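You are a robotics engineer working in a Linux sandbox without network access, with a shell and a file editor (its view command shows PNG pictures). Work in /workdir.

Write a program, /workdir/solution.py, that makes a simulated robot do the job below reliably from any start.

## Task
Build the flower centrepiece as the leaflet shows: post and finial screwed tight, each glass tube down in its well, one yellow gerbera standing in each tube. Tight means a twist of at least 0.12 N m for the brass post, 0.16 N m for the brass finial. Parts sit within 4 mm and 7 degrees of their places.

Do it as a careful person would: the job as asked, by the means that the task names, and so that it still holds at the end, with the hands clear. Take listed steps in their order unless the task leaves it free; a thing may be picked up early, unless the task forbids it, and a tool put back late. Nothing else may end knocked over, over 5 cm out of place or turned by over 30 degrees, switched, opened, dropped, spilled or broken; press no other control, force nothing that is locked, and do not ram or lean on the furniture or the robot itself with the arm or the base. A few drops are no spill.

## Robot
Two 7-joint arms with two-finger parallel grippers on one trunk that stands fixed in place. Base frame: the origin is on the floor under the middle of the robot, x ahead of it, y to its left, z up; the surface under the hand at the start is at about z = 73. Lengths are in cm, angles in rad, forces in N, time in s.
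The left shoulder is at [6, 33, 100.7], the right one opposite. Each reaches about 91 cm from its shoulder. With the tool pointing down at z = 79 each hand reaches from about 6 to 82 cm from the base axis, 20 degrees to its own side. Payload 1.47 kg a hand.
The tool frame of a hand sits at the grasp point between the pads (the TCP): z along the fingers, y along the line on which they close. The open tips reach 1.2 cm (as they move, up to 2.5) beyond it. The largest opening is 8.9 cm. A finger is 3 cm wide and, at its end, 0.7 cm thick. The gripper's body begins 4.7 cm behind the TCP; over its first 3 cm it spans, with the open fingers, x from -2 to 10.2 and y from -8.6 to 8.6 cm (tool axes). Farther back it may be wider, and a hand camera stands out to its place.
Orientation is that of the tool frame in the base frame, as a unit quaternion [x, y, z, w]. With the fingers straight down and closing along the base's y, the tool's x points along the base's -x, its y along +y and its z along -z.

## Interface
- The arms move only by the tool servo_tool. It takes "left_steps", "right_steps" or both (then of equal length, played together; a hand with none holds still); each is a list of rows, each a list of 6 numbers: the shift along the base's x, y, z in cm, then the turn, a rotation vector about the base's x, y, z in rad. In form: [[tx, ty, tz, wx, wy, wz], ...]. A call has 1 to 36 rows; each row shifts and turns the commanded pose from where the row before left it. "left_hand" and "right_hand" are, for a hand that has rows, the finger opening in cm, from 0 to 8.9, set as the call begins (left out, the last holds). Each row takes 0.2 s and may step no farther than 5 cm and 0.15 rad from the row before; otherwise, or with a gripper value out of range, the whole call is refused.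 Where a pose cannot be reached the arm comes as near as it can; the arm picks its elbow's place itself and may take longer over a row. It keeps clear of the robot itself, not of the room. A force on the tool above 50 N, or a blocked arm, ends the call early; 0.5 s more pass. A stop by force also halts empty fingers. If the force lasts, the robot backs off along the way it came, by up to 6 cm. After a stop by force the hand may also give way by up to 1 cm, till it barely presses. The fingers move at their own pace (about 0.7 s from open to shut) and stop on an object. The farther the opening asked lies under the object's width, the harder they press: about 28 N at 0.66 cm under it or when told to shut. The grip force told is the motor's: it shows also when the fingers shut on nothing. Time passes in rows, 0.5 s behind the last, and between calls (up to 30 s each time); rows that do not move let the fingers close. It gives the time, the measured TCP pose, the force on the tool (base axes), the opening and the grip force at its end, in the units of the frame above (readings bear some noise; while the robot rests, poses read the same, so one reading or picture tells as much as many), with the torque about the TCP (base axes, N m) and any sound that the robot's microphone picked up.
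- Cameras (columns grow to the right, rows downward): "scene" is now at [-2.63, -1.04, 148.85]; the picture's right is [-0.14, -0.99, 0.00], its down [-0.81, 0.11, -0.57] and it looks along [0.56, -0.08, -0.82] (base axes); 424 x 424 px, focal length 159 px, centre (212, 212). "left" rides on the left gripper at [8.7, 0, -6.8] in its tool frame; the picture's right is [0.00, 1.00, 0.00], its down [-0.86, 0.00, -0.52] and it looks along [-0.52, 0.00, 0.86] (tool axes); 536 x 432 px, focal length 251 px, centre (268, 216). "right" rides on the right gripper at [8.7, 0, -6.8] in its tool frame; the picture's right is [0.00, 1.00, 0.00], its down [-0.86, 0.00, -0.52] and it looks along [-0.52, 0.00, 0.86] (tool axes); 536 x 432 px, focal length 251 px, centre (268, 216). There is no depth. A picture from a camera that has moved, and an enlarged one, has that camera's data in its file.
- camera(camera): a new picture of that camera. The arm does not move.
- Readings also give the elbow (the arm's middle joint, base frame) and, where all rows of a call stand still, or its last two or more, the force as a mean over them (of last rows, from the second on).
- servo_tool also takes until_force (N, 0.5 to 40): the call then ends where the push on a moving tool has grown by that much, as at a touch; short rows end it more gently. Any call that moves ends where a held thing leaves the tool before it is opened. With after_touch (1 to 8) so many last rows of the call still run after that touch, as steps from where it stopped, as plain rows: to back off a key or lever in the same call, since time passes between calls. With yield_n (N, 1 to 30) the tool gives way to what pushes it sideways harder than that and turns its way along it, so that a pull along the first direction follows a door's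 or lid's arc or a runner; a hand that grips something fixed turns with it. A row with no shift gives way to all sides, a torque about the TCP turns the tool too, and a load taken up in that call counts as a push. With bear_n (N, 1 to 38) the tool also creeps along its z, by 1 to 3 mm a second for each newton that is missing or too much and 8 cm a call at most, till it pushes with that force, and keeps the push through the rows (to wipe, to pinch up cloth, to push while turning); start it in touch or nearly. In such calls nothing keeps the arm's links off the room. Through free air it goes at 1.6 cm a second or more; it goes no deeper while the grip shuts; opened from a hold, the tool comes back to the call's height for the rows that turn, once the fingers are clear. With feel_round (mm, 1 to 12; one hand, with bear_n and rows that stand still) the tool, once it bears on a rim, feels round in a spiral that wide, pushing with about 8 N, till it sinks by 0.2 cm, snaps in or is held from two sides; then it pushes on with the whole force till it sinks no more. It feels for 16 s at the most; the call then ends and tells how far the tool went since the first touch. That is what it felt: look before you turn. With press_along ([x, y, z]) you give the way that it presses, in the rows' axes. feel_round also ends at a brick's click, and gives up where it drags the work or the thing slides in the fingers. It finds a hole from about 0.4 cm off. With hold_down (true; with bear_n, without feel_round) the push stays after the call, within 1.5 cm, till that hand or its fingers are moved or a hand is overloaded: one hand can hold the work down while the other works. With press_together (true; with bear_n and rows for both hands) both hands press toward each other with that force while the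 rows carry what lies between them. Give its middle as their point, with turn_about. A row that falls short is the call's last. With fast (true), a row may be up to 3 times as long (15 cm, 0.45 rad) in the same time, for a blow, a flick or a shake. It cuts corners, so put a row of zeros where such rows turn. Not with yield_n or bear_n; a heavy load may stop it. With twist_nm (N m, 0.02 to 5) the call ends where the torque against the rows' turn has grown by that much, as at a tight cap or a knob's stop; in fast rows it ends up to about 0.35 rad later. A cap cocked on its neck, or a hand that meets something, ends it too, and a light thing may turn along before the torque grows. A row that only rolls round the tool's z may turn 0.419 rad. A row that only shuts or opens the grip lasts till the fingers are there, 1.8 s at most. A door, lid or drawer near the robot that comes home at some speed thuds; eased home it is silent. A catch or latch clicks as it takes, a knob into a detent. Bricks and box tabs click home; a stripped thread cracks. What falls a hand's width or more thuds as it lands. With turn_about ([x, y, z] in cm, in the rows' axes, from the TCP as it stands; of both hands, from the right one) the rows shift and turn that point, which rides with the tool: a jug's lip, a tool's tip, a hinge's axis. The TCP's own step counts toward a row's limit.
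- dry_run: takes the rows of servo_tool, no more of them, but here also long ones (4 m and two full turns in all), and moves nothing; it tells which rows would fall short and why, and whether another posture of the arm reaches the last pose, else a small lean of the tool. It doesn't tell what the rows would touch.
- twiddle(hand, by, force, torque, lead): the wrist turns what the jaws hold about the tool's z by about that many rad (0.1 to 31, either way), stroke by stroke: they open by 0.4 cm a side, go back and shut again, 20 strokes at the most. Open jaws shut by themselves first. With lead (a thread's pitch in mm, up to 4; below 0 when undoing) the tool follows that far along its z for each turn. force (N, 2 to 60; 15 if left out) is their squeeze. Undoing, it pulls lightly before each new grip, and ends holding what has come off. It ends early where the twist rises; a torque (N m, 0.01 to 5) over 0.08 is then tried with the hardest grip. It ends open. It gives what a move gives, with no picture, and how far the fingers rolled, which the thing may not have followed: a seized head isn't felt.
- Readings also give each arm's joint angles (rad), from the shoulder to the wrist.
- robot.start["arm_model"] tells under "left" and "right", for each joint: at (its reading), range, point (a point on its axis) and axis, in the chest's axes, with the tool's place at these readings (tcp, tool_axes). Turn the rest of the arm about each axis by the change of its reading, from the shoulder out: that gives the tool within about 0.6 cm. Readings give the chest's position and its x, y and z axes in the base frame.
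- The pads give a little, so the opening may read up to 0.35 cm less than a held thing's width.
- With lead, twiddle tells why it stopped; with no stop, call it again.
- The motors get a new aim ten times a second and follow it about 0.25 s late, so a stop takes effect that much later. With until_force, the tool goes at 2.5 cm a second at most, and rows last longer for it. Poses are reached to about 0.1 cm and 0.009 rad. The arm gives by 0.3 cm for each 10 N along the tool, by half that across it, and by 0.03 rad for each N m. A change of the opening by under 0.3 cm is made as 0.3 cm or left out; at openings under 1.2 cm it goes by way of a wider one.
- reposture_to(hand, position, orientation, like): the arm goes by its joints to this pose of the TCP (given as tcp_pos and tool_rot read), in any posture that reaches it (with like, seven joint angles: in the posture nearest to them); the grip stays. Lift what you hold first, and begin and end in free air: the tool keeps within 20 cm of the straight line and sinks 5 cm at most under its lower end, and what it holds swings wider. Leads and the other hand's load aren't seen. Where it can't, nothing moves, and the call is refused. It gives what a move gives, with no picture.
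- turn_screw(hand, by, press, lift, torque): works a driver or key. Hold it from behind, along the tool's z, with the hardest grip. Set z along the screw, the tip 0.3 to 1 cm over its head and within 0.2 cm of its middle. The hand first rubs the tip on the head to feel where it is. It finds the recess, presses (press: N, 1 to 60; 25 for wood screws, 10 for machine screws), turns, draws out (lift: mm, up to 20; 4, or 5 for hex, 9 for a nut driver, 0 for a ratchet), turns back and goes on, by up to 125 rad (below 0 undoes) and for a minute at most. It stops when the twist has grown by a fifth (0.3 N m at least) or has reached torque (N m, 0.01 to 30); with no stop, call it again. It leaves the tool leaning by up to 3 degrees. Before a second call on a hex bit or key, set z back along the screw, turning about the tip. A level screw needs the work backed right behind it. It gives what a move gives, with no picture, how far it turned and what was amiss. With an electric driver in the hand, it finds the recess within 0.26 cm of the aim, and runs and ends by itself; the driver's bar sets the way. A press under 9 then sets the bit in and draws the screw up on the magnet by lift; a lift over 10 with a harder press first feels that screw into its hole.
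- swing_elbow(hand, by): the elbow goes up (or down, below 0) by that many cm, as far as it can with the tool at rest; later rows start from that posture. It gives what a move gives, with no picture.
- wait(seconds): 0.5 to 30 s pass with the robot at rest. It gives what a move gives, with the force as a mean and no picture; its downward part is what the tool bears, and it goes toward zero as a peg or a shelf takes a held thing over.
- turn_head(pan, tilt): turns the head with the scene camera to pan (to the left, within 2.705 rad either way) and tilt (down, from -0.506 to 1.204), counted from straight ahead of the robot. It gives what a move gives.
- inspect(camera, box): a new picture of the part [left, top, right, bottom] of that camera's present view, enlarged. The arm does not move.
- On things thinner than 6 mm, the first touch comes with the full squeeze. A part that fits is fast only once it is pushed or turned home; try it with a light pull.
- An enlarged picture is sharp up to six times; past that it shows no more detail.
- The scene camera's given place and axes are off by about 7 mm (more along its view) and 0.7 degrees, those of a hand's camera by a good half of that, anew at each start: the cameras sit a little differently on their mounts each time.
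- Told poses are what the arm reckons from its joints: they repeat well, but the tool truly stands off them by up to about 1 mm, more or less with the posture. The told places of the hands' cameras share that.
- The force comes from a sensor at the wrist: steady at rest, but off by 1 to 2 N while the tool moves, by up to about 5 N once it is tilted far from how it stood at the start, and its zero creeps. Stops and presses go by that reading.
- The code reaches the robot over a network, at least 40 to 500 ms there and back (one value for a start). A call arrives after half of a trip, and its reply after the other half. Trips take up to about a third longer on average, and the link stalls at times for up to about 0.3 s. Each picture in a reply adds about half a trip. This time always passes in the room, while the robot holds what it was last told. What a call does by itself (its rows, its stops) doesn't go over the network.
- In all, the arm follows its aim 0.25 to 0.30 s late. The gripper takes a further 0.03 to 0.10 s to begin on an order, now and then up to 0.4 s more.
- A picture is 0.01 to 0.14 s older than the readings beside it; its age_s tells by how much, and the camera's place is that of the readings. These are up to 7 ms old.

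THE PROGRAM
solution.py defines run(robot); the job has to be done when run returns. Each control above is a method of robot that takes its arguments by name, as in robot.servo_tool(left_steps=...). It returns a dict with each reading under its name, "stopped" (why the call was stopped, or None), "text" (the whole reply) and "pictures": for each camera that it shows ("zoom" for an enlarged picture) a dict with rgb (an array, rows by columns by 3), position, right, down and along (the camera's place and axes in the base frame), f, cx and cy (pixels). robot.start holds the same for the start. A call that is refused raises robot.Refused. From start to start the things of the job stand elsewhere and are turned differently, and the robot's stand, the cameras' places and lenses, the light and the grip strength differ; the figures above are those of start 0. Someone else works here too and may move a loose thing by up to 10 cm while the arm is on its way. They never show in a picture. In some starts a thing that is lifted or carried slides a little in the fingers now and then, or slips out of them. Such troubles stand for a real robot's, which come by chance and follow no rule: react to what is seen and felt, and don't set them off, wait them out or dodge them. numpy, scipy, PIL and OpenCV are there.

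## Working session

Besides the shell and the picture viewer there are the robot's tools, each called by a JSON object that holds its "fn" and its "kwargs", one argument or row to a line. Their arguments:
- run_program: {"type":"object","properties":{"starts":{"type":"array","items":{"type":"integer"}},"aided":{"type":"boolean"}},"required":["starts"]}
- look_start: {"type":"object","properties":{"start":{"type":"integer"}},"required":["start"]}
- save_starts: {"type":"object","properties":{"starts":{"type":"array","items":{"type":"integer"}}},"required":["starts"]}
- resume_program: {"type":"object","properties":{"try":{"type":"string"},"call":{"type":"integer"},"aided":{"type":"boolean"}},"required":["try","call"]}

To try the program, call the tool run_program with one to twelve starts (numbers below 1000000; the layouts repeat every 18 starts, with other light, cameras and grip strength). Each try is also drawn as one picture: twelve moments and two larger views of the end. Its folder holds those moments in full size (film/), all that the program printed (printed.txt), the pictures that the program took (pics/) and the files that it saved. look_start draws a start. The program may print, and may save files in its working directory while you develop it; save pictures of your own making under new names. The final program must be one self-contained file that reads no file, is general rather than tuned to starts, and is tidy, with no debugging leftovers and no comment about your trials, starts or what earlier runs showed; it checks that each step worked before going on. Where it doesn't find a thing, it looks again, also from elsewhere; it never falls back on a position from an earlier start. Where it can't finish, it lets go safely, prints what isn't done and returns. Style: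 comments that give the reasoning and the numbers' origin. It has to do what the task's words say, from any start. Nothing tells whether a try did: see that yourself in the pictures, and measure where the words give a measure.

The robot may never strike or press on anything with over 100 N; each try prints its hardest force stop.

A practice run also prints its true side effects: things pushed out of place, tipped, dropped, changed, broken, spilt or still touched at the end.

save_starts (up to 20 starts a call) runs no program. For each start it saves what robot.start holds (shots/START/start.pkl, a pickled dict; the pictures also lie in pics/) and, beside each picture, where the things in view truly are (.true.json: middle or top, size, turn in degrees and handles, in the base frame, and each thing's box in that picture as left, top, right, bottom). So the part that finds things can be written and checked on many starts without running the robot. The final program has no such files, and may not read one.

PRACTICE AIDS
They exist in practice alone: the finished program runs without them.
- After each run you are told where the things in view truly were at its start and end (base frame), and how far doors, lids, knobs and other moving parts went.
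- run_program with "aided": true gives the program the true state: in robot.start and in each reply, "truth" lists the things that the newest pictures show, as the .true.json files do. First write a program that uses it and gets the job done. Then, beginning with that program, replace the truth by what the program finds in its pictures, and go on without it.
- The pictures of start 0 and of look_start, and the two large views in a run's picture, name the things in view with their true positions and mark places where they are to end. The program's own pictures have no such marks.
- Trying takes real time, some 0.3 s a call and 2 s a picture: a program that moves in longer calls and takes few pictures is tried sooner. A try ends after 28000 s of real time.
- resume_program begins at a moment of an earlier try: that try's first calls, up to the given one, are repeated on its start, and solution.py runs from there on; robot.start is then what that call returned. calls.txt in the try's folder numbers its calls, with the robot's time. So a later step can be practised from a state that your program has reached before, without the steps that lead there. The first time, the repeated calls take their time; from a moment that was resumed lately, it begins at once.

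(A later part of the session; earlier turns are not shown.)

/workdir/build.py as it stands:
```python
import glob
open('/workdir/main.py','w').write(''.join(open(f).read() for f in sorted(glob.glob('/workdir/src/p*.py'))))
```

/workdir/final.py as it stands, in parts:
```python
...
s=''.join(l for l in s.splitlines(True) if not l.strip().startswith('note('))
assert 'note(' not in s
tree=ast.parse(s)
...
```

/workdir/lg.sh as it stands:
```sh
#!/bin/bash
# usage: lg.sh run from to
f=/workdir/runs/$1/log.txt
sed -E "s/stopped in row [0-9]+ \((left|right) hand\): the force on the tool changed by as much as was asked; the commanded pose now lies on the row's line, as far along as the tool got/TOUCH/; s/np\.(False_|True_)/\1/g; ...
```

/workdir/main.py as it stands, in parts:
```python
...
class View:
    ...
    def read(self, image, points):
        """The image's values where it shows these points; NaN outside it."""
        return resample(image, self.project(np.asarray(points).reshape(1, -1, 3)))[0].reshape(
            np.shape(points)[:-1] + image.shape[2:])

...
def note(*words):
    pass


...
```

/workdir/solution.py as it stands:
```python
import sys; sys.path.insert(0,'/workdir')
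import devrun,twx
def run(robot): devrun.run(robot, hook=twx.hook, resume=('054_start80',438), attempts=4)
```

```bash
cd /workdir; W=200 ./lg.sh 057_start80 | grep -E "wrench|foot" | head -4 | sed -E 's/\[[0-9. ]+\] TRUE.*//';  W=200 ./lg.sh 057_start80 | grep -E "lean" | sed -E 's/\[0?[.0-9 ]+\] TRUE/TRUE/' | cut -c1-150; grep ^END runs/057_start80/log.txt
```

```text
#441 v1 foot [ 58.33 -15.8 73. ] -1.1 -5.100769249200859 
#444 v2 foot [ 58.35 -15.81 73. ] -1.2 -4.942877307618449 
#457 v3 foot [ 58.31 -15.79 73. ] -1.1 -0.6812061608563651 
#472 v6 foot [ 58.38 -15.79 73. ] -1.4 -0.49060045697559806 
#630 v29 lean 4.1 [ -0.16 0.03 230.7 ] [ 59.55 -22.09 82.53] TRUE [59.8, -22.0, 82.6] yaw -17.0 tilt 4 z [74.2, 91.0]
#673 v36 lean 4.5 [-0.06 -0.12 3.45] [ 64.86 -16.06 82.52] TRUE [65.0, -16.0, 82.6] yaw -80.0 tilt 5 z [74.1, 91.0]
#718 v43 lean 3.6 [ -0.17 0.07 214.82] [ 52.8 -19.56 82.53] TRUE [53.0, -19.5, 82.6] yaw -39.0 tilt 4 z [74.2, 90.9]
#761 v50 lean 4.4 [ 0.06 -0.06 22.03] [ 60.89 -10. 82.53] TRUE [60.9, -10.0, 82.6] yaw -29.0 tilt 5 z [74.0, 91.1]
#801 v57 lean 5.0 [ 0.05 0.08 79.27] [ 53.68 -11.55 82.52] TRUE [53.7, -11.6, 82.6] yaw -35.0 tilt 5 z [74.1, 91.0]
END fin r0.0 z83.3 y101 t0; hol r0.6 z81.1 y-1 t0; tub r6.1 z79.0 y-162 t0; tub r6.0 z79.0 y-34 t0; tub r6.0 z79.0 y-8 t0; tub r6.0 z79.0 y-165 t0; tub r5.9 z79.0 y-22 t0; foo r0.0 z74.5 y0 t0; ger r6.5 z82.6 y-38 t4; ger r6.3 z82.6 y-34 t5; ger r6.4 z82.6 y-16 t4; ger r6.3 z82.6 y-28 t5; ger r6.6 z82.6 y-79 t5;
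```

```bash
cd /workdir; python3 - <<'E'
s=open('final.py').read()
s=s.replace("assert 'note(' not in s","""s=s.replace('        self.force = np.array(reply[self.side + "_force"])\\n','')\nassert 'note(' not in s""")
open('final.py','w').write(s)
E
W=185 ./lg.sh 054_start79 | grep -E -B3 -A2 "PRINT Setback" | sed -E 's/; the commanded.*//' | cut -c1-185
```

```text
#173 v39 see post [ 49.73 -49.83 73. ] [-0. -0. 1.] [0.92 0.9 ] TRUE [49.8, -49.9, 77.0] yaw -49.0 tilt 0 z [73.0, 81.1]
#180 v39 gripped 2.2 [-0.04 -0.06 -0.03] [-0.3 0. 0.3] 
#184 v40 foot [ 55.75 -22.3 73. ] 3.4 None [0.06 0.33 0. 0.02 0.19 0.31] TRUE [56.7, -28.3, 74.5] yaw 8.0 tilt 0 z [73.0, 76.1]
#184 v40 PRINT Setback: the foot is not where it was. 
#189 v40 set down [ 0.06 -0.07 0.01] [ 0.2 -0.6 -0.2] est [ 49.78 -49.95 77.06] TRUE [49.8, -50.0, 77.1] yaw -49.0 tilt 0 z [73.0, 81.1]
#252 v58 holder [ 68.26 -53.8 72.95] [0. 0. 1.] 0.53 [0.69 0.92 0.91 0.65 0.66] 
--
#428 v77 see finial [ 35.89 -43.14 73. ] [0. 0. 1.] [0.9] TRUE [35.9, -43.2, 74.4] yaw -30.0 tilt 0 z [73.0, 75.8]
#432 v77 gripped 3.0 [-0.08 -0.03 0.06] [-0.3 -0.7 0.6] 
 #433 servo_tool: stopped in row 5 (right hand): the held thing left the tool
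#433 v77 PRINT Setback: the finial slipped out of the fingers. 
#495 v95 holder [ 56.54 -28.41 80.24] [-0. 0. 1.] 0.55 [0.85 0.91 0.94 0.91 0.93] 
#498 v96 confirm [ 69.22 -30.03 72.98] True 0.97 
--
#582 v110 gripped 2.96 [ 0. 0.04 -0.01] [-0.4 -1. 0.5] 
#587 v110 set down [-0.03 0.14 0.27] [-0.2 -0.9 0.6] est [ 54.16 -54.16 74.75] TRUE [54.1, -54.1, 74.5] yaw 176.0 tilt 91 z [72.8, 76.2]
#599 v112 examine [ 54.19 -54.25 74.52] [0.36 0.9 0.26] 0.4 TRUE [54.3, -53.5, 74.4] yaw -179.0 tilt 69 z [72.5, 76.3]
#599 v112 PRINT Setback: the finial is not where it was. 
#662 v130 holder [ 56.55 -28.41 80.27] [-0. 0. 1.] 0.54 [0.85 0.79 0.91 0.9 0.79] 
#665 v131 confirm [ 40.11 -30.49 73.01] True 0.84 
--
#696 v139 see finial [ 54.21 -52.2 73.82] [ 0.04 -0.93 0.38] [0.98] TRUE [54.3, -53.5, 74.4] yaw -179.0 tilt 69 z [72.5, 76.3]
#703 v139 gripped 3.0 [ 0.04 0.05 -0.02] [-0.8 -2.2 1.6] 
 #704 servo_tool: stopped in row 4 (right hand): the held thing left the tool
#704 v139 PRINT Setback: the finial slipped out of the fingers. 
#767 v157 holder [ 56.55 -28.41 80.26] [-0. 0. 1.] 0.54 [0.86 0.66 0.87 0.64 0.64] 
#770 v158 confirm [ 40.11 -30.5 72.97] True 0.84 
--
#1212 v218 see flower [48.51 10.34 76.01] [-0.24 -0.97 -0.01] [0.6 0.73] TRUE [47.7, 6.8, 75.8] yaw -14.0 tilt 90 z [71.8, 79.9]
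 #1213 servo_tool: hardest press of base, trunk or arm so far: 45 N
 #1214 servo_tool: hardest press of base, trunk or arm so far: 45 N
#1214 v218 PRINT Setback: the left hand did not get to its goal (TOUCH). 
 #1215 wait: hardest press of base, trunk or arm so far: 45 N
 #1216 servo_tool: hardest press of base, trunk or arm so far: 45 N
--
#1378 v253 gripped 0.51 [-0.05 -0.06 0.03] [0.3 0.4 0. ] 
 #1379 servo_tool: hardest press of base, trunk or arm so far: 45 N
 #1380 servo_tool: heard: thud | hardest press of base, trunk or arm so far: 45 N | stopped in row 13 (left hand): the held thing left the tool
#1380 v253 PRINT Setback: the flower slipped out of the fingers. 
 #1381 wait: hardest press of base, trunk or arm so far: 45 N
 #1382 servo_tool: hardest press of base, trunk or arm so far: 45 N
```

```bash
cd /workdir; ls; W=220 ./lg.sh 054_start79 1195 1222; grep -l "hardest press" runs/05*/* 2>/dev/null
```

```text
__pycache__
build.py
c0.npy
cal
devlib.py
devrun.py
devsol.py
drops.py
dump.py
e1.py
e2.py
e3.py
e4.py
e5.py
e6.py
e7.py
e8.py
f1.txt
f2.txt
fake.py
final.py
kin.py
leanx.py
lg.sh
main.py
main_old.py
meas.py
mkscene.py
mont.py
off.py
pics
plantx.py
rect.py
runs
safe1.py
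scenes
shots
showshots.py
sm.sh
solution.py
src
src_bak1
start0
sub.py
sv.py
t1.py
t10.py
t11.py
t12.py
t13.py
t14.py
t15.py
t16.py
t2.py
t20.py
t21.py
t22.py
t23.py
t24.py
t25.py
t26.py
t27.py
t28.py
t29.py
t3.py
t4.py
t5.py
t6.py
t7.py
t8.py
t9.py
tq.py
twx.py
view
 #1195 wait: hardest press of base, trunk or arm so far: 45 N
#1196 v214 lean 5.1 [ -0.12 0.02 -16.23] [ 63.08 -28.12 82.52] [0.96 0.85 0.96 0.65] TRUE [63.1, -28.0, 82.6] yaw -26.0 tilt 5 z [74.1, 91.0]
 #1197 servo_tool: hardest press of base, trunk or arm so far: 45 N
 #1198 servo_tool: hardest press of base, trunk or arm so far: 45 N
 #1199 reposture_to: hardest press of base, trunk or arm so far: 45 N
 #1200 wait: hardest press of base, trunk or arm so far: 45 N
#1201 v215 head [1.] (2.3,-6.0 t4) (6.5,0.6 t5)
#1201 v215 STEP flower 3 
 #1202 wait: hardest press of base, trunk or arm so far: 45 N
#1203 v216 foot [ 56.54 -28.57 73. ] 6.9 -0.5599605754769649 [0.52 0.19 0.1 0.35 0.54 0.35 0.48 0.71 0.77 0.77 0.69] TRUE [56.6, -28.5, 74.5] yaw 7.0 tilt 0 z [73.0, 76.1]
 #1204 servo_tool: hardest press of base, trunk or arm so far: 45 N
 #1205 servo_tool: hardest press of base, trunk or arm so far: 45 N
 #1206 wait: hardest press of base, trunk or arm so far: 45 N
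#1207 v217 see flower [48.43 10.18 75.88] [-0.24 -0.97 -0.01] [0.67 0.71] TRUE [47.7, 6.8, 75.8] yaw -14.0 tilt 90 z [71.8, 79.9]
#1207 v217 grip flower [ 11.9 1.6 0. -18.38 0. 2.6 0. ] 
 #1208 servo_tool: hardest press of base, trunk or arm so far: 45 N
 #1209 servo_tool: hardest press of base, trunk or arm so far: 45 N
 #1210 servo_tool: hardest press of base, trunk or arm so far: 45 N
 #1211 wait: hardest press of base, trunk or arm so far: 45 N
#1212 v218 see flower [48.51 10.34 76.01] [-0.24 -0.97 -0.01] [0.6 0.73] TRUE [47.7, 6.8, 75.8] yaw -14.0 tilt 90 z [71.8, 79.9]
 #1213 servo_tool: hardest press of base, trunk or arm so far: 45 N
 #1214 servo_tool: hardest press of base, trunk or arm so far: 45 N
#1214 v218 PRINT Setback: the left hand did not get to its goal (TOUCH). 
 #1215 wait: hardest press of base, trunk or arm so far: 45 N
 #1216 servo_tool: hardest press of base, trunk or arm so far: 45 N
 #1217 servo_tool: hardest press of base, trunk or arm so far: 45 N
 #1218 reposture_to: hardest press of base, trunk or arm so far: 45 N
 #1219 wait: hardest press of base, trunk or arm so far: 45 N
 #1220 reposture_to: hardest press of base, trunk or arm so far: 45 N
 #1221 servo_tool: hardest press of base, trunk or arm so far: 45 N
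 #1222 wait: hardest press of base, trunk or arm so far: 45 N
runs/054_start79/log.txt
```

```bash
cd /workdir; grep -n "hardest press" runs/054_start79/log.txt | head -3; ls runs/054_start79 | head -20; cat lg.sh; cat devrun.py
```

```text
212:   #1173 servo_tool: the left forearm leant on something, up to 45 N | hardest press of base, trunk or arm so far: 45 N
214:   #1174 servo_tool: the left forearm leant on something, up to 46 N | hardest press of base, trunk or arm so far: 45 N
215:   #1175 servo_tool: the left forearm leant on something, up to 37 N | hardest press of base, trunk or arm so far: 45 N
calls.txt
film
film.png
log.txt
pics
printed.txt
snaps.pkl
solution.py
views.pkl
#!/bin/bash
# usage: lg.sh run from to
f=/workdir/runs/$1/log.txt
sed -E "s/stopped in row [0-9]+ \((left|right) hand\): the force on the tool changed by as much as was asked; the commanded pose now lies on the row's line, as far along as the tool got/TOUCH/; s/np\.(False_|True_)/\1/g; s/array//g; s/np.float64//g; s/^#([0-9]+) t[0-9]+ /#\1 /; s/ +/ /g" $f | grep -v -E "servo_tool: *(TOUCH)?$" | awk -v a=${2:-0} -v b=${3:-99999} '{n=$1; sub("#","",n); if(n+0>=a && n+0<=b) print}' | cut -c1-${W:-170}
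"""Development wrapper: logs notes, views and (when aided) the truth."""
import sys,pickle,traceback,time; sys.path.insert(0,'/workdir')
import main, numpy as np
np.set_printoptions(precision=2,suppress=True,linewidth=200)
class Spy:
    def __init__(s,r): s.r=r; s.start=r.start; s.Refused=r.Refused; s.n=0; s.truth=r.start.get('truth',[]); s.t=0
    def __getattr__(s,k):
        f=getattr(s.r,k)
        def g(**kw):
            s.n+=1; rep=f(**kw); s.t=rep.get('time',s.t); s.last=rep
            if rep.get('truth'): s.truth=rep['truth']
            txt=rep.get('text','')
            extra=[l for l in txt.split('\n') if l and not l.startswith(('time','left_','right_','chest','head pan','truth','It is shown')) and not (l.startswith('stops so far') and not rep.get('stopped')) and 'joints allow' not in l and 'changed by as much' not in l]
            if k not in('camera','inspect') and extra and 'every row is in reach' not in txt: print('   #%d %s: %s'%(s.n,k,' | '.join(extra)[:400]),file=LOG,flush=True)
            return rep
        return g
def run(robot,hook=None,resume=None,attempts=None):
    global LOG
    LOG=open('log.txt','w'); spy=Spy(robot); views=[]
    KEY={'tube':'glass','flower':'gerbera'}
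    def tr(name,p):
        c=[t for t in spy.truth if KEY.get(name,name) in t['name'] and 'stand' not in t['name'] and 'rest' not in t['name']]
        if not c: return ''
        t=min(c,key=lambda t:np.linalg.norm(np.array(t['centre'])-p)); return 'TRUE %s yaw %s tilt %s z %s'%(t['centre'],t['yaw'],t['tilt'],t['foot_top_z'])
    def note(*w):
        x=''
        if w[0]=='see': x=tr(w[1],w[2]+w[3]*{'flower':8.2,'tube':5,'post':4}.get(w[1],0))
        if w[0] in('examine','ends') and w[1] is not None: x=tr({'examine':'finial','ends':'tube'}[w[0]],w[1])
        if w[0]=='head' and job.scene.foot and spy.truth and not job.left.load and job.surveyed:
            x=' '.join('(%.1f,%.1f t%d)'%(*(np.array(t['centre'][:2])-job.scene.foot.base[:2]),t['tilt']) for t in spy.truth if 'gerbera' in t['name'] and t['tilt']<45)
        if w[0]=='lean': x=tr('flower',w[3])
        if w[0]=='foot': x=tr('foot',w[1])
        if w[0] in('seat','plant','set down','feel','stem') :
            a=job.left if w[0] in('plant','stem') else job.right
            if a.load:
                th=a.load.at(a.measured()); x='est %s '%th.middle+tr(th.name,th.middle)
        if w[0]=='STEP':
            snaps[spy.n]=pickle.dumps(dict(start=spy.start,job={k:v for k,v in job.__dict__.items() if k not in('robot','left','right') and not callable(v)},arms={a.side:{k:v for k,v in a.__dict__.items() if k!='robot'} for a in(job.left,job.right)}))
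            pickle.dump(snaps,open('snaps.pkl','wb'))
        print('#%d t%.0f v%d'%(spy.n,spy.t,len(views)),*w,x,file=LOG,flush=True)
    main.note=note
    def pr(*w): print(*w); note('PRINT',*w)
    main.print=pr
    init=main.View.__init__
    def vinit(v,pic,arm):
        init(v,pic,arm); views.append(dict(call=spy.n,side=arm.side,gap=v.gap,told_place=v.told_place,told_axes=v.told_axes,focal=v.focal,centre=v.centre,pose=arm.pose.copy()))
    main.View.__init__=vinit
    snaps={}
    if resume:
        import glob; S=pickle.loads(pickle.load(open(sorted(glob.glob('/workdir/runs/%s*/snaps.pkl'%resume[0]))[-1],'rb'))[resume[1]]); spy.start=S['start']; spy.n=resume[1]
    job=main.Job(spy)
    if resume:
        job.__dict__.update(S['job'])
        for a in(job.left,job.right): a.__dict__.update(S['arms'][a.side])
        if isinstance(job.scene.flowers,set): job.scene.flowers={w:job.scene.foot.flower(w) for w in job.scene.flowers}
    if attempts: main.ATTEMPTS=attempts
    if hook: hook(job,spy,note)
    try: job.build()
    except Exception: traceback.print_exc(); traceback.print_exc(file=LOG)
    finally:
        if spy.truth:
            try: report(robot,job)
            except Exception: traceback.print_exc(file=LOG)
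        pickle.dump(dict(views=views,cal={a.side:(a.mount,a.white) for a in(job.left,job.right)},scene=job.scene,table=job.table),open('views.pkl','wb'))
        print('calls',spy.n,'pictures',len(views),'time %.0f'%spy.t,'cpu %.0f'%time.process_time())

def report(robot,job):
    T=robot.camera(camera='right')['truth']+robot.camera(camera='scene')['truth']
    seen=[]
    for t in T:
        if any(k in t['name'] for k in('foot','holder','glass','gerbera','post','finial')) and not any(t['centre']==u['centre'] and t['name']==u['name'] for u in seen): seen.append(t)
    if not seen: return
    F=[t for t in seen if 'foot' in t['name']][0]; c=np.array(F['centre'][:2])
    print('END',' '.join('%s r%.1f z%.1f y%d t%d;'%(t['name'].split()[-1][:3],np.linalg.norm(np.array(t['centre'][:2])-c),t['centre'][2],(t['yaw']-F['yaw']+36)%72-36 if 'holder' in t['name'] else (t['yaw']-F['yaw']+180)%360-180,t['tilt']) for t in sorted(seen,key=lambda t:t['name'])),file=LOG,flush=True)
```

```bash
cd /workdir; cat src/p0_head.py src/p1*.py
```

```text
"""Build the flower centrepiece: post, holder, finial, five tubes, five flowers.

Lengths are in cm and angles in degrees unless a name says otherwise.  A pose
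of a hand is [x, y, z, yaw, lean, roll]: yaw is the heading of the side that
carries the camera, lean tips the fingers from straight down toward that side,
and roll tips them to its left.  Without roll the closing line is level.
"""
import collections
import contextlib
import itertools

import cv2
import numpy as np
from scipy import ndimage
from scipy.optimize import least_squares
from scipy.spatial import KDTree
from scipy.spatial.transform import Rotation

# The parts' sizes, measured in enlarged pictures and by touch.
TABLE = 73.0
FOOT_R, FOOT_TOP, FOOT_STUD_TOP = 8.5, TABLE + 1.8, TABLE + 3.1
WELL_CIRCLE, WELL_R, WELL_BOTTOM = 6.0, 1.37, TABLE + 1.0
POST_R, POST_BODY, POST_LENGTH, STUD_R = 1.1, 5.5, 8.1, 0.3
POST_TOP, STUD_TOP = FOOT_TOP + POST_BODY, FOOT_TOP + POST_LENGTH
HUB_R, HUB_HEIGHT, RING_OUT, RING_HEIGHT = 1.5, 1.6, 1.8, 0.85
HUB_TOP = POST_TOP + HUB_HEIGHT
FINIAL_OUTLINE = ((1.0, 0.0), (1.0, 1.1), (1.48, 1.4), (1.48, 2.3), (1.0, 2.8))  # radius, height
FINIAL_R, FINIAL_BAND, FINIAL_HEIGHT = 1.5, 1.85, 2.8  # the band is its widest part
POST_SLIDE, FINIAL_SLIDE = 0.9, 0.4  # how far a part slides onto its stud before the thread begins
TUBE_R, TUBE_BORE_R, TUBE_LENGTH, TUBE_FLOOR = 1.3, 1.0, 10.0, 0.35
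TUBE_TOP = WELL_BOTTOM + TUBE_LENGTH
STEM_R, STEM_LENGTH, HEAD_R, HEAD_AT, FLOWER_LENGTH = 0.3, 14.6, 3.0, 15.6, 16.4
HEART_R, HEART_AT = 0.65, 16.3
FLOWER_LEAN = 4.2  # with its end in the tube's middle and its stem on the rim

# The robot, from its description.
OPEN = 8.9
CAMERA_AT = np.array([8.66, 0.0, -6.775])
CAMERA_AXES = np.array([[0.0, 1.0, 0.0], [-0.856, 0.0, -0.517], [-0.517, 0.0, 0.856]])
CAMERA_TILT = 31.1  # at this lean the hand's camera looks straight down
ROW_TURN = 7.0  # a row may turn by 0.15 rad = 8.6 degrees
MAX_ROWS = 36
STILL = [0.0] * 6  # a row that does not move
LINK_R = 5.5  # half the thickness of the forearm and wrist

UP = np.array([0.0, 0.0, 1.0])


class Setback(Exception):
    """A step did not work out; looking again and trying anew may mend it."""


class NoWay(Setback):
    """A hand cannot get to where it should."""


def heading(angle):
    angle = np.radians(angle)
    return np.stack([np.cos(angle), np.sin(angle), np.zeros_like(angle)], -1)


def bearing(vector):
    return float(np.degrees(np.arctan2(vector[1], vector[0])))


def wrap(angle, period=360.0):
    return (angle + period / 2) % period - period / 2


def unit(vector):
    return vector / np.linalg.norm(vector, axis=-1, keepdims=True)


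def at_height(point, z):
    return np.array([point[0], point[1], z])


def apart(a, b):
    """Distance in the plan view."""
    return float(np.hypot(a[0] - b[0], a[1] - b[1]))


def pose_at(point, yaw, lean=0.0, roll=0.0):
    return np.array([*point, yaw, lean, roll], float)


def shifted(pose, shift):
    return pose + np.r_[shift, 0.0, 0.0, 0.0]


def turned_by(pose, yaw):
    return pose + [0.0, 0.0, 0.0, yaw, 0.0, 0.0]


def tool_axes(yaw, lean, roll=0.0):
    """The tool's x, y and z axes as columns."""
    angles = np.radians([yaw, lean, roll])
    (cy, cl, cr), (sy, sl, sr) = np.cos(angles), np.sin(angles)
    return (np.array([[cy, -sy * cr, sy * sr], [sy, cy * cr, -cy * sr], [0.0, sr, cr]])
            @ np.array([[cl, 0.0, sl], [0.0, -1.0, 0.0], [sl, 0.0, -cl]]))


def pose_of(point, axes):
    x, y, z = axes.T
    return pose_at(point, wrap(bearing(y) + 90), *np.degrees([np.arctan2(x[2], -z[2]), -np.arcsin(y[2])]))


def tilting(axis):
    """The matrix of the least turn that takes the vertical into this axis."""
    return Rotation.from_rotvec(np.cross(UP, axis) / np.sinc(np.arccos(min(axis[2], 1.0)) / np.pi)).as_matrix()


def tipped(pose, pivot, axis):
    """The pose turned about a point by as much as the axis is from upright."""
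    turn = tilting(axis)
    return pose_of(pivot + turn @ (pose[:3] - pivot), turn @ tool_axes(*pose[3:]))


def fingers(pose):
    """The direction in which the fingers point."""
    return tool_axes(*pose[3:])[:, 2]


def alike(pose, other, within=2.0):
    return np.linalg.norm(pose[:3] - other[:3]) < within and np.abs(wrap(pose[3:] - other[3:])).max() < 4 * within


def between(start, end, step, turn=ROW_TURN):
    """Poses from just after start to end, at most step and turn apart."""
    change = end - start
    count = max(np.linalg.norm(change[:3]) / step, np.linalg.norm(change[3:]) / turn, 1.0)
    return list(np.linspace(start, end, int(np.ceil(count)) + 1)[1:])


def tip_length(gap):
    """How far the finger tips reach past the TCP; they swing back as they open."""
    return float(np.interp(gap, [0.0, 3.0, 4.5, 7.0, OPEN], [2.5, 2.47, 2.35, 1.85, 1.2]))


def hand_boxes(gap):
    """The hand as boxes [x0, x1, y0, y1, z0, z1] in the tool frame.

    The sizes come from pictures that one hand took of the other.  The first
    two boxes are the pads.
    """
    tip, half = tip_length(gap), gap / 2
    wide = float(np.interp(gap, [0.0, 4.5, OPEN], [5.4, 7.2, 8.6]))
    boxes = []
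    for x, y0, y1, z0, z1 in ((1.6, half, half + 0.7, tip - 3.8, tip),
                              (1.2, half, half + 1.3, tip - 4.3, tip - 0.8),
                              (1.7, half, half + 2.4, tip - 6.0, tip - 3.8),
                              (1.9, half, (half + 2.4 + wide) / 2, -8.0, tip - 4.8),
                              (2.0, half, wide, -9.0, tip - 5.9)):
        boxes += [[-x, x, y0, y1, z0, z1], [-x, x, -y1, -y0, z0, z1]]
    boxes += [[-2.4, 2.4, -5.3, 5.3, -9.0, -4.7],  # body
              [-3.8, 3.8, -5.3, 5.3, -20.0, -9.0],  # body and flange
              [-5.8, -3.0, -1.8, 1.8, -12.3, -8.0],  # plug
              [7.6, 10.7, -1.4, 1.4, -10.0, -6.5],  # camera
              [3.0, 9.0, -1.0, 1.0, -13.3, -8.5]]  # its stalk
    return np.array(boxes)


def hand_corners(pose, gap):
    corners = hand_boxes(gap)[:, list(itertools.product((0, 1), (2, 3), (4, 5)))].reshape(-1, 3)
    return pose[:3] + corners @ tool_axes(*pose[3:]).T


# --- The arms -----------------------------------------------------------------

class Chain:
    """An arm's kinematics, to foresee what the servo makes of a path."""

    def __init__(self, start, side):
        model = start["arm_model"][side]
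        chest, origin = np.array(start["chest axes"]).T, np.array(start["chest position"])
        self.zero, self.limits = np.array(model["at"]), np.array(model["range"])
        self.limits[3, 0] = 0.63  # the elbow is straight at 0.4 rad; this gives up the last centimetre of reach
        self.points = np.array(model["point"]) @ chest.T + origin
        self.axes = unit(np.array(model["axis"]) @ chest.T)
        self.tcp = chest @ model["tcp"] + origin
        self.tool = chest @ np.array(model["tool_axes"]).T
        self.cross = np.cross(np.eye(3)[None], self.axes[:, None])

    def forward(self, joints):
        """TCP, tool axes, and a point on and the direction of each joint's axis."""
        turn = (joints - self.zero)[:, None, None]
        steps = np.eye(3) + np.sin(turn) * self.cross + (1 - np.cos(turn)) * (self.cross @ self.cross)
        rot, shift, points, axes = np.eye(3), np.zeros(3), [], []
        for step, point, axis in zip(steps, self.points, self.axes):
            points.append(rot @ point + shift)
            axes.append(rot @ axis)
            rot = rot @ step
            shift = points[-1] - rot @ point
        return rot @ self.tcp + shift, rot @ self.tool, np.array(points), np.array(axes)

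    def links(self, joints):
        """Points along the middle of the elbow, the forearm and the wrist."""
        _, tool, points, axes = self.forward(joints)
        wrist, flange = points[4], points[6]
        forearm = axes[4] * np.sign(axes[4] @ (wrist - points[3]))
        return np.r_[points[2:4], wrist - np.arange(0.0, 36.0, 5.0)[:, None] * forearm,
                     flange - np.array([[4.0], [9.0]]) * tool[:, 2]]

    def room(self, joints):
        return np.minimum(joints - self.limits[:, 0], self.limits[:, 1] - joints)

    def follow(self, joints, poses):
        """The joints at each of these closely spaced poses, or None if one is out of reach."""
        track = list(self.reach(joints, poses))
        return track if len(track) == len(poses) else None

    def reach(self, joints, poses):
        """The joints at these poses, for as long as they are within reach.

        The servo takes the least joint motion, which damped least squares
        imitates.  Paths near a joint's limit or a stretched arm are turned
        down, since there the servo swings the elbow or falls short.
        """
        least = np.minimum(self.room(joints) - 0.02, 0.12)  # a joint that begins near its limit may stay so
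        for pose in poses:
            want, before = tool_axes(*pose[3:]), joints
            for _ in range(4):
                tcp, tool, points, axes = self.forward(joints)
                spin = want @ tool.T
                error = np.r_[(pose[:3] - tcp) / 100, (spin - spin.T)[[2, 0, 1], [1, 2, 0]] / 2]
                if np.abs(error).max() < 2e-3:
                    break
                jacobian = np.r_[np.cross(axes, tcp - points).T / 100, axes.T]
                joints = joints + jacobian.T @ np.linalg.solve(jacobian @ jacobian.T + 1e-4 * np.eye(6), error)
            else:
                return
            if (self.room(joints) < least).any() or np.abs(joints - before).max() > 0.6:
                return
            yield joints


class Arm:
    """One arm with its gripper and camera."""

    def __init__(self, robot, side):
        self.robot, self.side = robot, side
        self.chain = Chain(robot.start, side)
        self.shoulder = self.chain.points[0]
        self.home = pose_at((40.0, np.copysign(39.6, self.shoulder[1]), TABLE + 35.0), 0.0)  # over its end of the table
        self.load = None
        self.update(robot.start)
        self.rebase()
        self.goal, self.shunned = self.pose, []
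        self.mount = np.zeros(6)  # the camera's true shift and turn on its mount
        self.white = np.ones(3, np.float32)  # its colour cast
        # The told camera place carries a small offset of its own against the told TCP.
        picture = robot.start["pictures"][side]
        self.offset = picture["position"] - (self.tcp + self.axes @ CAMERA_AT)
        self.picture_size = np.array(picture["rgb"].shape[1::-1])
        self.focal = picture["f"]

    def update(self, reply):
        self.tcp = np.array(reply[self.side + "_tcp_pos"])
        self.axes = Rotation.from_quat(reply[self.side + "_tool_rot"]).as_matrix()
        self.joints = np.array(reply[self.side + "_joint angles"])
        self.force = np.array(reply[self.side + "_force"])
        self.torque = np.array(reply[self.side + "_torque"])
        self.gap = reply[self.side + "_finger_gap"]
        return reply

    def measured(self):
        return pose_of(self.tcp, self.axes)

    def rebase(self):
        """Take the measured pose as the commanded one, as the robot does after a stop."""
        self.pose, self.aim_axes = self.measured(), self.axes

    def unwrapped(self, pose):
        """The same pose, with its yaw written within half a turn of the present one."""
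        return np.r_[pose[:3], self.pose[3] + wrap(pose[3] - self.pose[3]), pose[4:]]

    def nearest(self, goals):
        """The pose of that (cost, pose, label) goal to which the hand has the least to turn."""
        if not goals:
            raise Setback(f"the {self.side} hand has no room at its goal")
        return min((self.unwrapped(pose) for _, pose, _ in goals), key=lambda pose: abs(pose[3] - self.pose[3]))

    def places_above(self, pose):
        """Goals at the height of the hand's home: right above a pose, or part of the way home and less leant."""
        above = shifted(pose, max(self.home[2] - pose[2], 0.0) * UP)
        change = self.home - above
        change[3] = wrap(change[3])
        return [(5.0 * share + 1.0 - lean, (above + share * change) * [1, 1, 1, 1, lean, lean], None)
                for share in (0.0, 0.15, 0.3, 0.6, 1.0) for lean in (1.0, 0.4)]

    def surface(self):
        """Points on the hand, the forearm and the column under the shoulder, for the other arm to keep clear of."""
        ball = np.r_[np.eye(3), -np.eye(3), unit(np.array(list(itertools.product((-1.0, 1.0), repeat=3))))]
        links = self.chain.links(self.joints)[:, None] + (LINK_R + 1.5) * ball
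        hand = hand_corners(self.pose, self.gap)[:, None] + 1.5 * ball[:6]
        column = self.shoulder + np.arange(-24.0, 9.0, 4.0)[:, None, None] * UP + 12.0 * heading(np.arange(0, 360, 20))
        return np.concatenate([points.reshape(-1, 3) for points in (links, hand, column)])

    def holds(self):
        return self.gap > max(2 * self.load.thing.radius - 0.5, self.load.thing.radius)

    def check_load(self):
        if not self.holds():
            raise Setback(f"the {self.load.thing.name} slipped out of the fingers")

    def rows_through(self, poses):
        """The servo's rows that lead from the commanded pose through these."""
        stops = [(self.pose, self.aim_axes)] + [(pose, tool_axes(*pose[3:])) for pose in poses]
        return [[*(end - start)[:3].tolist(), *Rotation.from_matrix(after @ before.T).as_rotvec().tolist()]
                for (start, before), (end, after) in zip(stops, stops[1:])]

    def servo(self, rows, opening=None, **options):
        options[self.side + "_steps"] = rows
        if opening is not None:
            options[self.side + "_hand"] = float(opening)
        return self.update(self.robot.servo_tool(**options))

    def move(self, goal, step=4.0, opening=None, **options):
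        """Go straight to a pose.  Returns why the move was stopped, or None."""
        path = between(self.pose, goal, step)
        for first in range(0, len(path), MAX_ROWS):
            poses = path[first:first + MAX_ROWS]
            stopped = self.servo(self.rows_through(poses), opening, **options)["stopped"]
            if stopped:
                self.rebase()
                return stopped
            self.pose, self.aim_axes = poses[-1], tool_axes(*poses[-1][3:])
        return None

    def go(self, goal, **options):
        """A move that is meant to meet nothing."""
        stopped = self.move(goal, **options)
        if self.load:
            self.check_load()
        if stopped or np.linalg.norm(self.pose[:3] - self.tcp) > 1.5:
            self.give_up(stopped or "it fell short")

    def give_up(self, reason):
        """Note that the hand's goal could not be reached, so that the next attempt prefers another."""
        self.rebase()
        self.shunned.append(self.goal)
        raise Setback(f"the {self.side} hand did not get to its goal ({reason})")

    def reposture(self, pose, joints):
        """Go by the joints to a pose, in the posture nearest to these."""
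        orientation = Rotation.from_matrix(tool_axes(*pose[3:])).as_quat()
        self.update(self.robot.reposture_to(hand=self.side, position=pose[:3].tolist(), like=joints,
                                            orientation=orientation.tolist()))
        self.rebase()

    def rise(self, by):
        self.go(shifted(self.pose, by * UP), step=2.0)

    def rest(self, seconds=0.5):
        self.update(self.robot.wait(seconds=seconds))

    def settle(self):
        """Trim away what is left between the aim and the measured pose."""
        for _ in range(3):
            shift = self.pose[:3] - self.tcp
            turn = Rotation.from_matrix(self.aim_axes @ self.axes.T).as_rotvec()
            if np.linalg.norm(shift) > 1.5 or np.linalg.norm(turn) > 0.1:
                self.give_up("it fell short")
            if np.linalg.norm(shift[:2]) < 0.05 and np.linalg.norm(turn) < 0.006:
                return
            self.servo([[*shift.tolist(), *turn.tolist()], STILL, STILL])

    def grip(self, opening):
        self.servo([STILL], opening)
        return self.gap

    def photo(self, target=None, radius=None):
        """A picture from the hand's camera: all of its view, or enlarged around a point."""
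        self.rest()
        if target is None:
            return View(self.robot.camera(camera=self.side)["pictures"][self.side], self)
        x, y, depth = CAMERA_AXES @ (self.axes.T @ (target - self.tcp) - CAMERA_AT) - self.mount[:3]
        size = self.picture_size
        half = size / 2 * np.clip(2 * self.focal * radius / max(depth, 1.0) / size[1], 1 / 6, 1.0)
        middle = np.clip(size / 2 + self.focal * np.array([x, y]) / max(depth, 1.0), half, size - half)
        box = [int(value) for value in np.r_[middle - half, middle + half]]
        return View(self.robot.inspect(camera=self.side, box=box)["pictures"]["zoom"], self)


def viewpoint(target, distance, yaw, lean=CAMERA_TILT):
    """The pose at which the hand's camera has the target in the middle of its picture."""
    return pose_at(target - tool_axes(yaw, lean) @ (CAMERA_AT + distance * CAMERA_AXES[2]), yaw, lean)
```

```bash
cd /workdir; W=260 ./lg.sh 054_start79 1150 1195 | sed 's/ | hardest press.*//' | grep -v "hardest press"; sed -n 1168,1180p runs/054_start79/calls.txt | cut -c1-400; grep -c "leant" runs/*/log.txt | grep -v ":0"
```

```text
#1150 v206 head [1.] (2.3,-6.0 t4)
#1150 v206 STEP flower 2 
#1152 v207 foot [ 56.56 -28.6 73. ] 6.8 -0.5044003145620928 [0.54 0.19 0.25 0.48 0.38 0.38 0.5 0.65 0.69 0.77 0.67] TRUE [56.6, -28.5, 74.5] yaw 7.0 tilt 0 z [73.0, 76.1]
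#1156 v208 see flower [69.46 7.1 75.89] [-0.12 -0.99 -0. ] [0.94 0.85] TRUE [68.6, -0.9, 75.9] yaw -81.0 tilt 90 z [73.0, 78.7]
#1156 v208 grip flower [12.3 1.6 0. -0.18 22. 2.6 0. ] 
#1161 v209 see flower [69.4 7.19 75.67] [-0.12 -0.99 0.02] [0.38 0. ] TRUE [68.6, -0.9, 75.9] yaw -81.0 tilt 90 z [73.0, 78.7]
#1166 v209 gripped 0.55 [ 0.03 -0.04 0.04] [ 0.8 -0.1 1.1] 
#1170 v210 stem [ 0.01 0.04 -0.01] [[0.96 0.88]] est [ 62.47 -27.86 100.92] TRUE [62.4, -27.9, 100.8] yaw -88.0 tilt 1 z [92.6, 109.1]
 #1173 servo_tool: the left forearm leant on something, up to 45 N
#1173 v210 plant [-0.14 -0.27 2.17] [ 61.8 -26.4 86.7 -65. 89.2 0. ] [ 1.1 0.9 -0.2] est [ 62.41 -28.23 84.76] TRUE [62.4, -28.3, 84.7] yaw -88.0 tilt 1 z [76.5, 92.9]
 #1174 servo_tool: the left forearm leant on something, up to 46 N
 #1175 servo_tool: the left forearm leant on something, up to 37 N
 #1176 servo_tool: the left forearm leant on something, up to 35 N
 #1177 servo_tool: the left forearm leant on something, up to 36 N
 #1178 servo_tool: the left forearm leant on something, up to 36 N
 #1179 wait: the left forearm leant on something, up to 13 N
 #1181 wait: the left forearm leant on something, up to 13 N
#1182 v212 lean 9.1 [ 0.22 -0.89 96.7 ] [ 62.49 -27.51 82.45] [0.96 0.85 0.94 0.9 ] TRUE [62.5, -27.4, 82.5] yaw -26.0 tilt 8 z [73.8, 91.2]
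#1182 v212 again 0.0 -6.0 11.9 [ 61.4 -25.6 86.3 -65. 82.4 -0. ] [ 61.9 -26.5 86.7 -65. 73.6 0. ] 
 #1183 servo_tool: the left forearm leant on something, up to 12 N
#1187 v212 plant [-0.01 0.02 0.13] [ 61.9 -26.5 86.7 -65. 73.6 0. ] [ 1.2 0.6 -0.5] est [ 62.5 -27.88 82.68] TRUE [62.4, -27.9, 82.6] yaw -26.0 tilt 1 z [74.4, 90.8]
1168 2239.8 s servo_tool
1169 2241.1 s wait
1170 2241.4 s inspect
1171 2243.0 s servo_tool
1172 2244.7 s servo_tool
1173 2250.2 s servo_tool
1174 2251.7 s servo_tool
1175 2252.9 s servo_tool
1176 2254.6 s servo_tool
1177 2256.0 s servo_tool
1178 2258.3 s servo_tool
1179 2259.6 s wait
1180 2259.9 s inspect
runs/028_start12/log.txt:2
runs/053_start71/log.txt:2
runs/054_start79/log.txt:9
```

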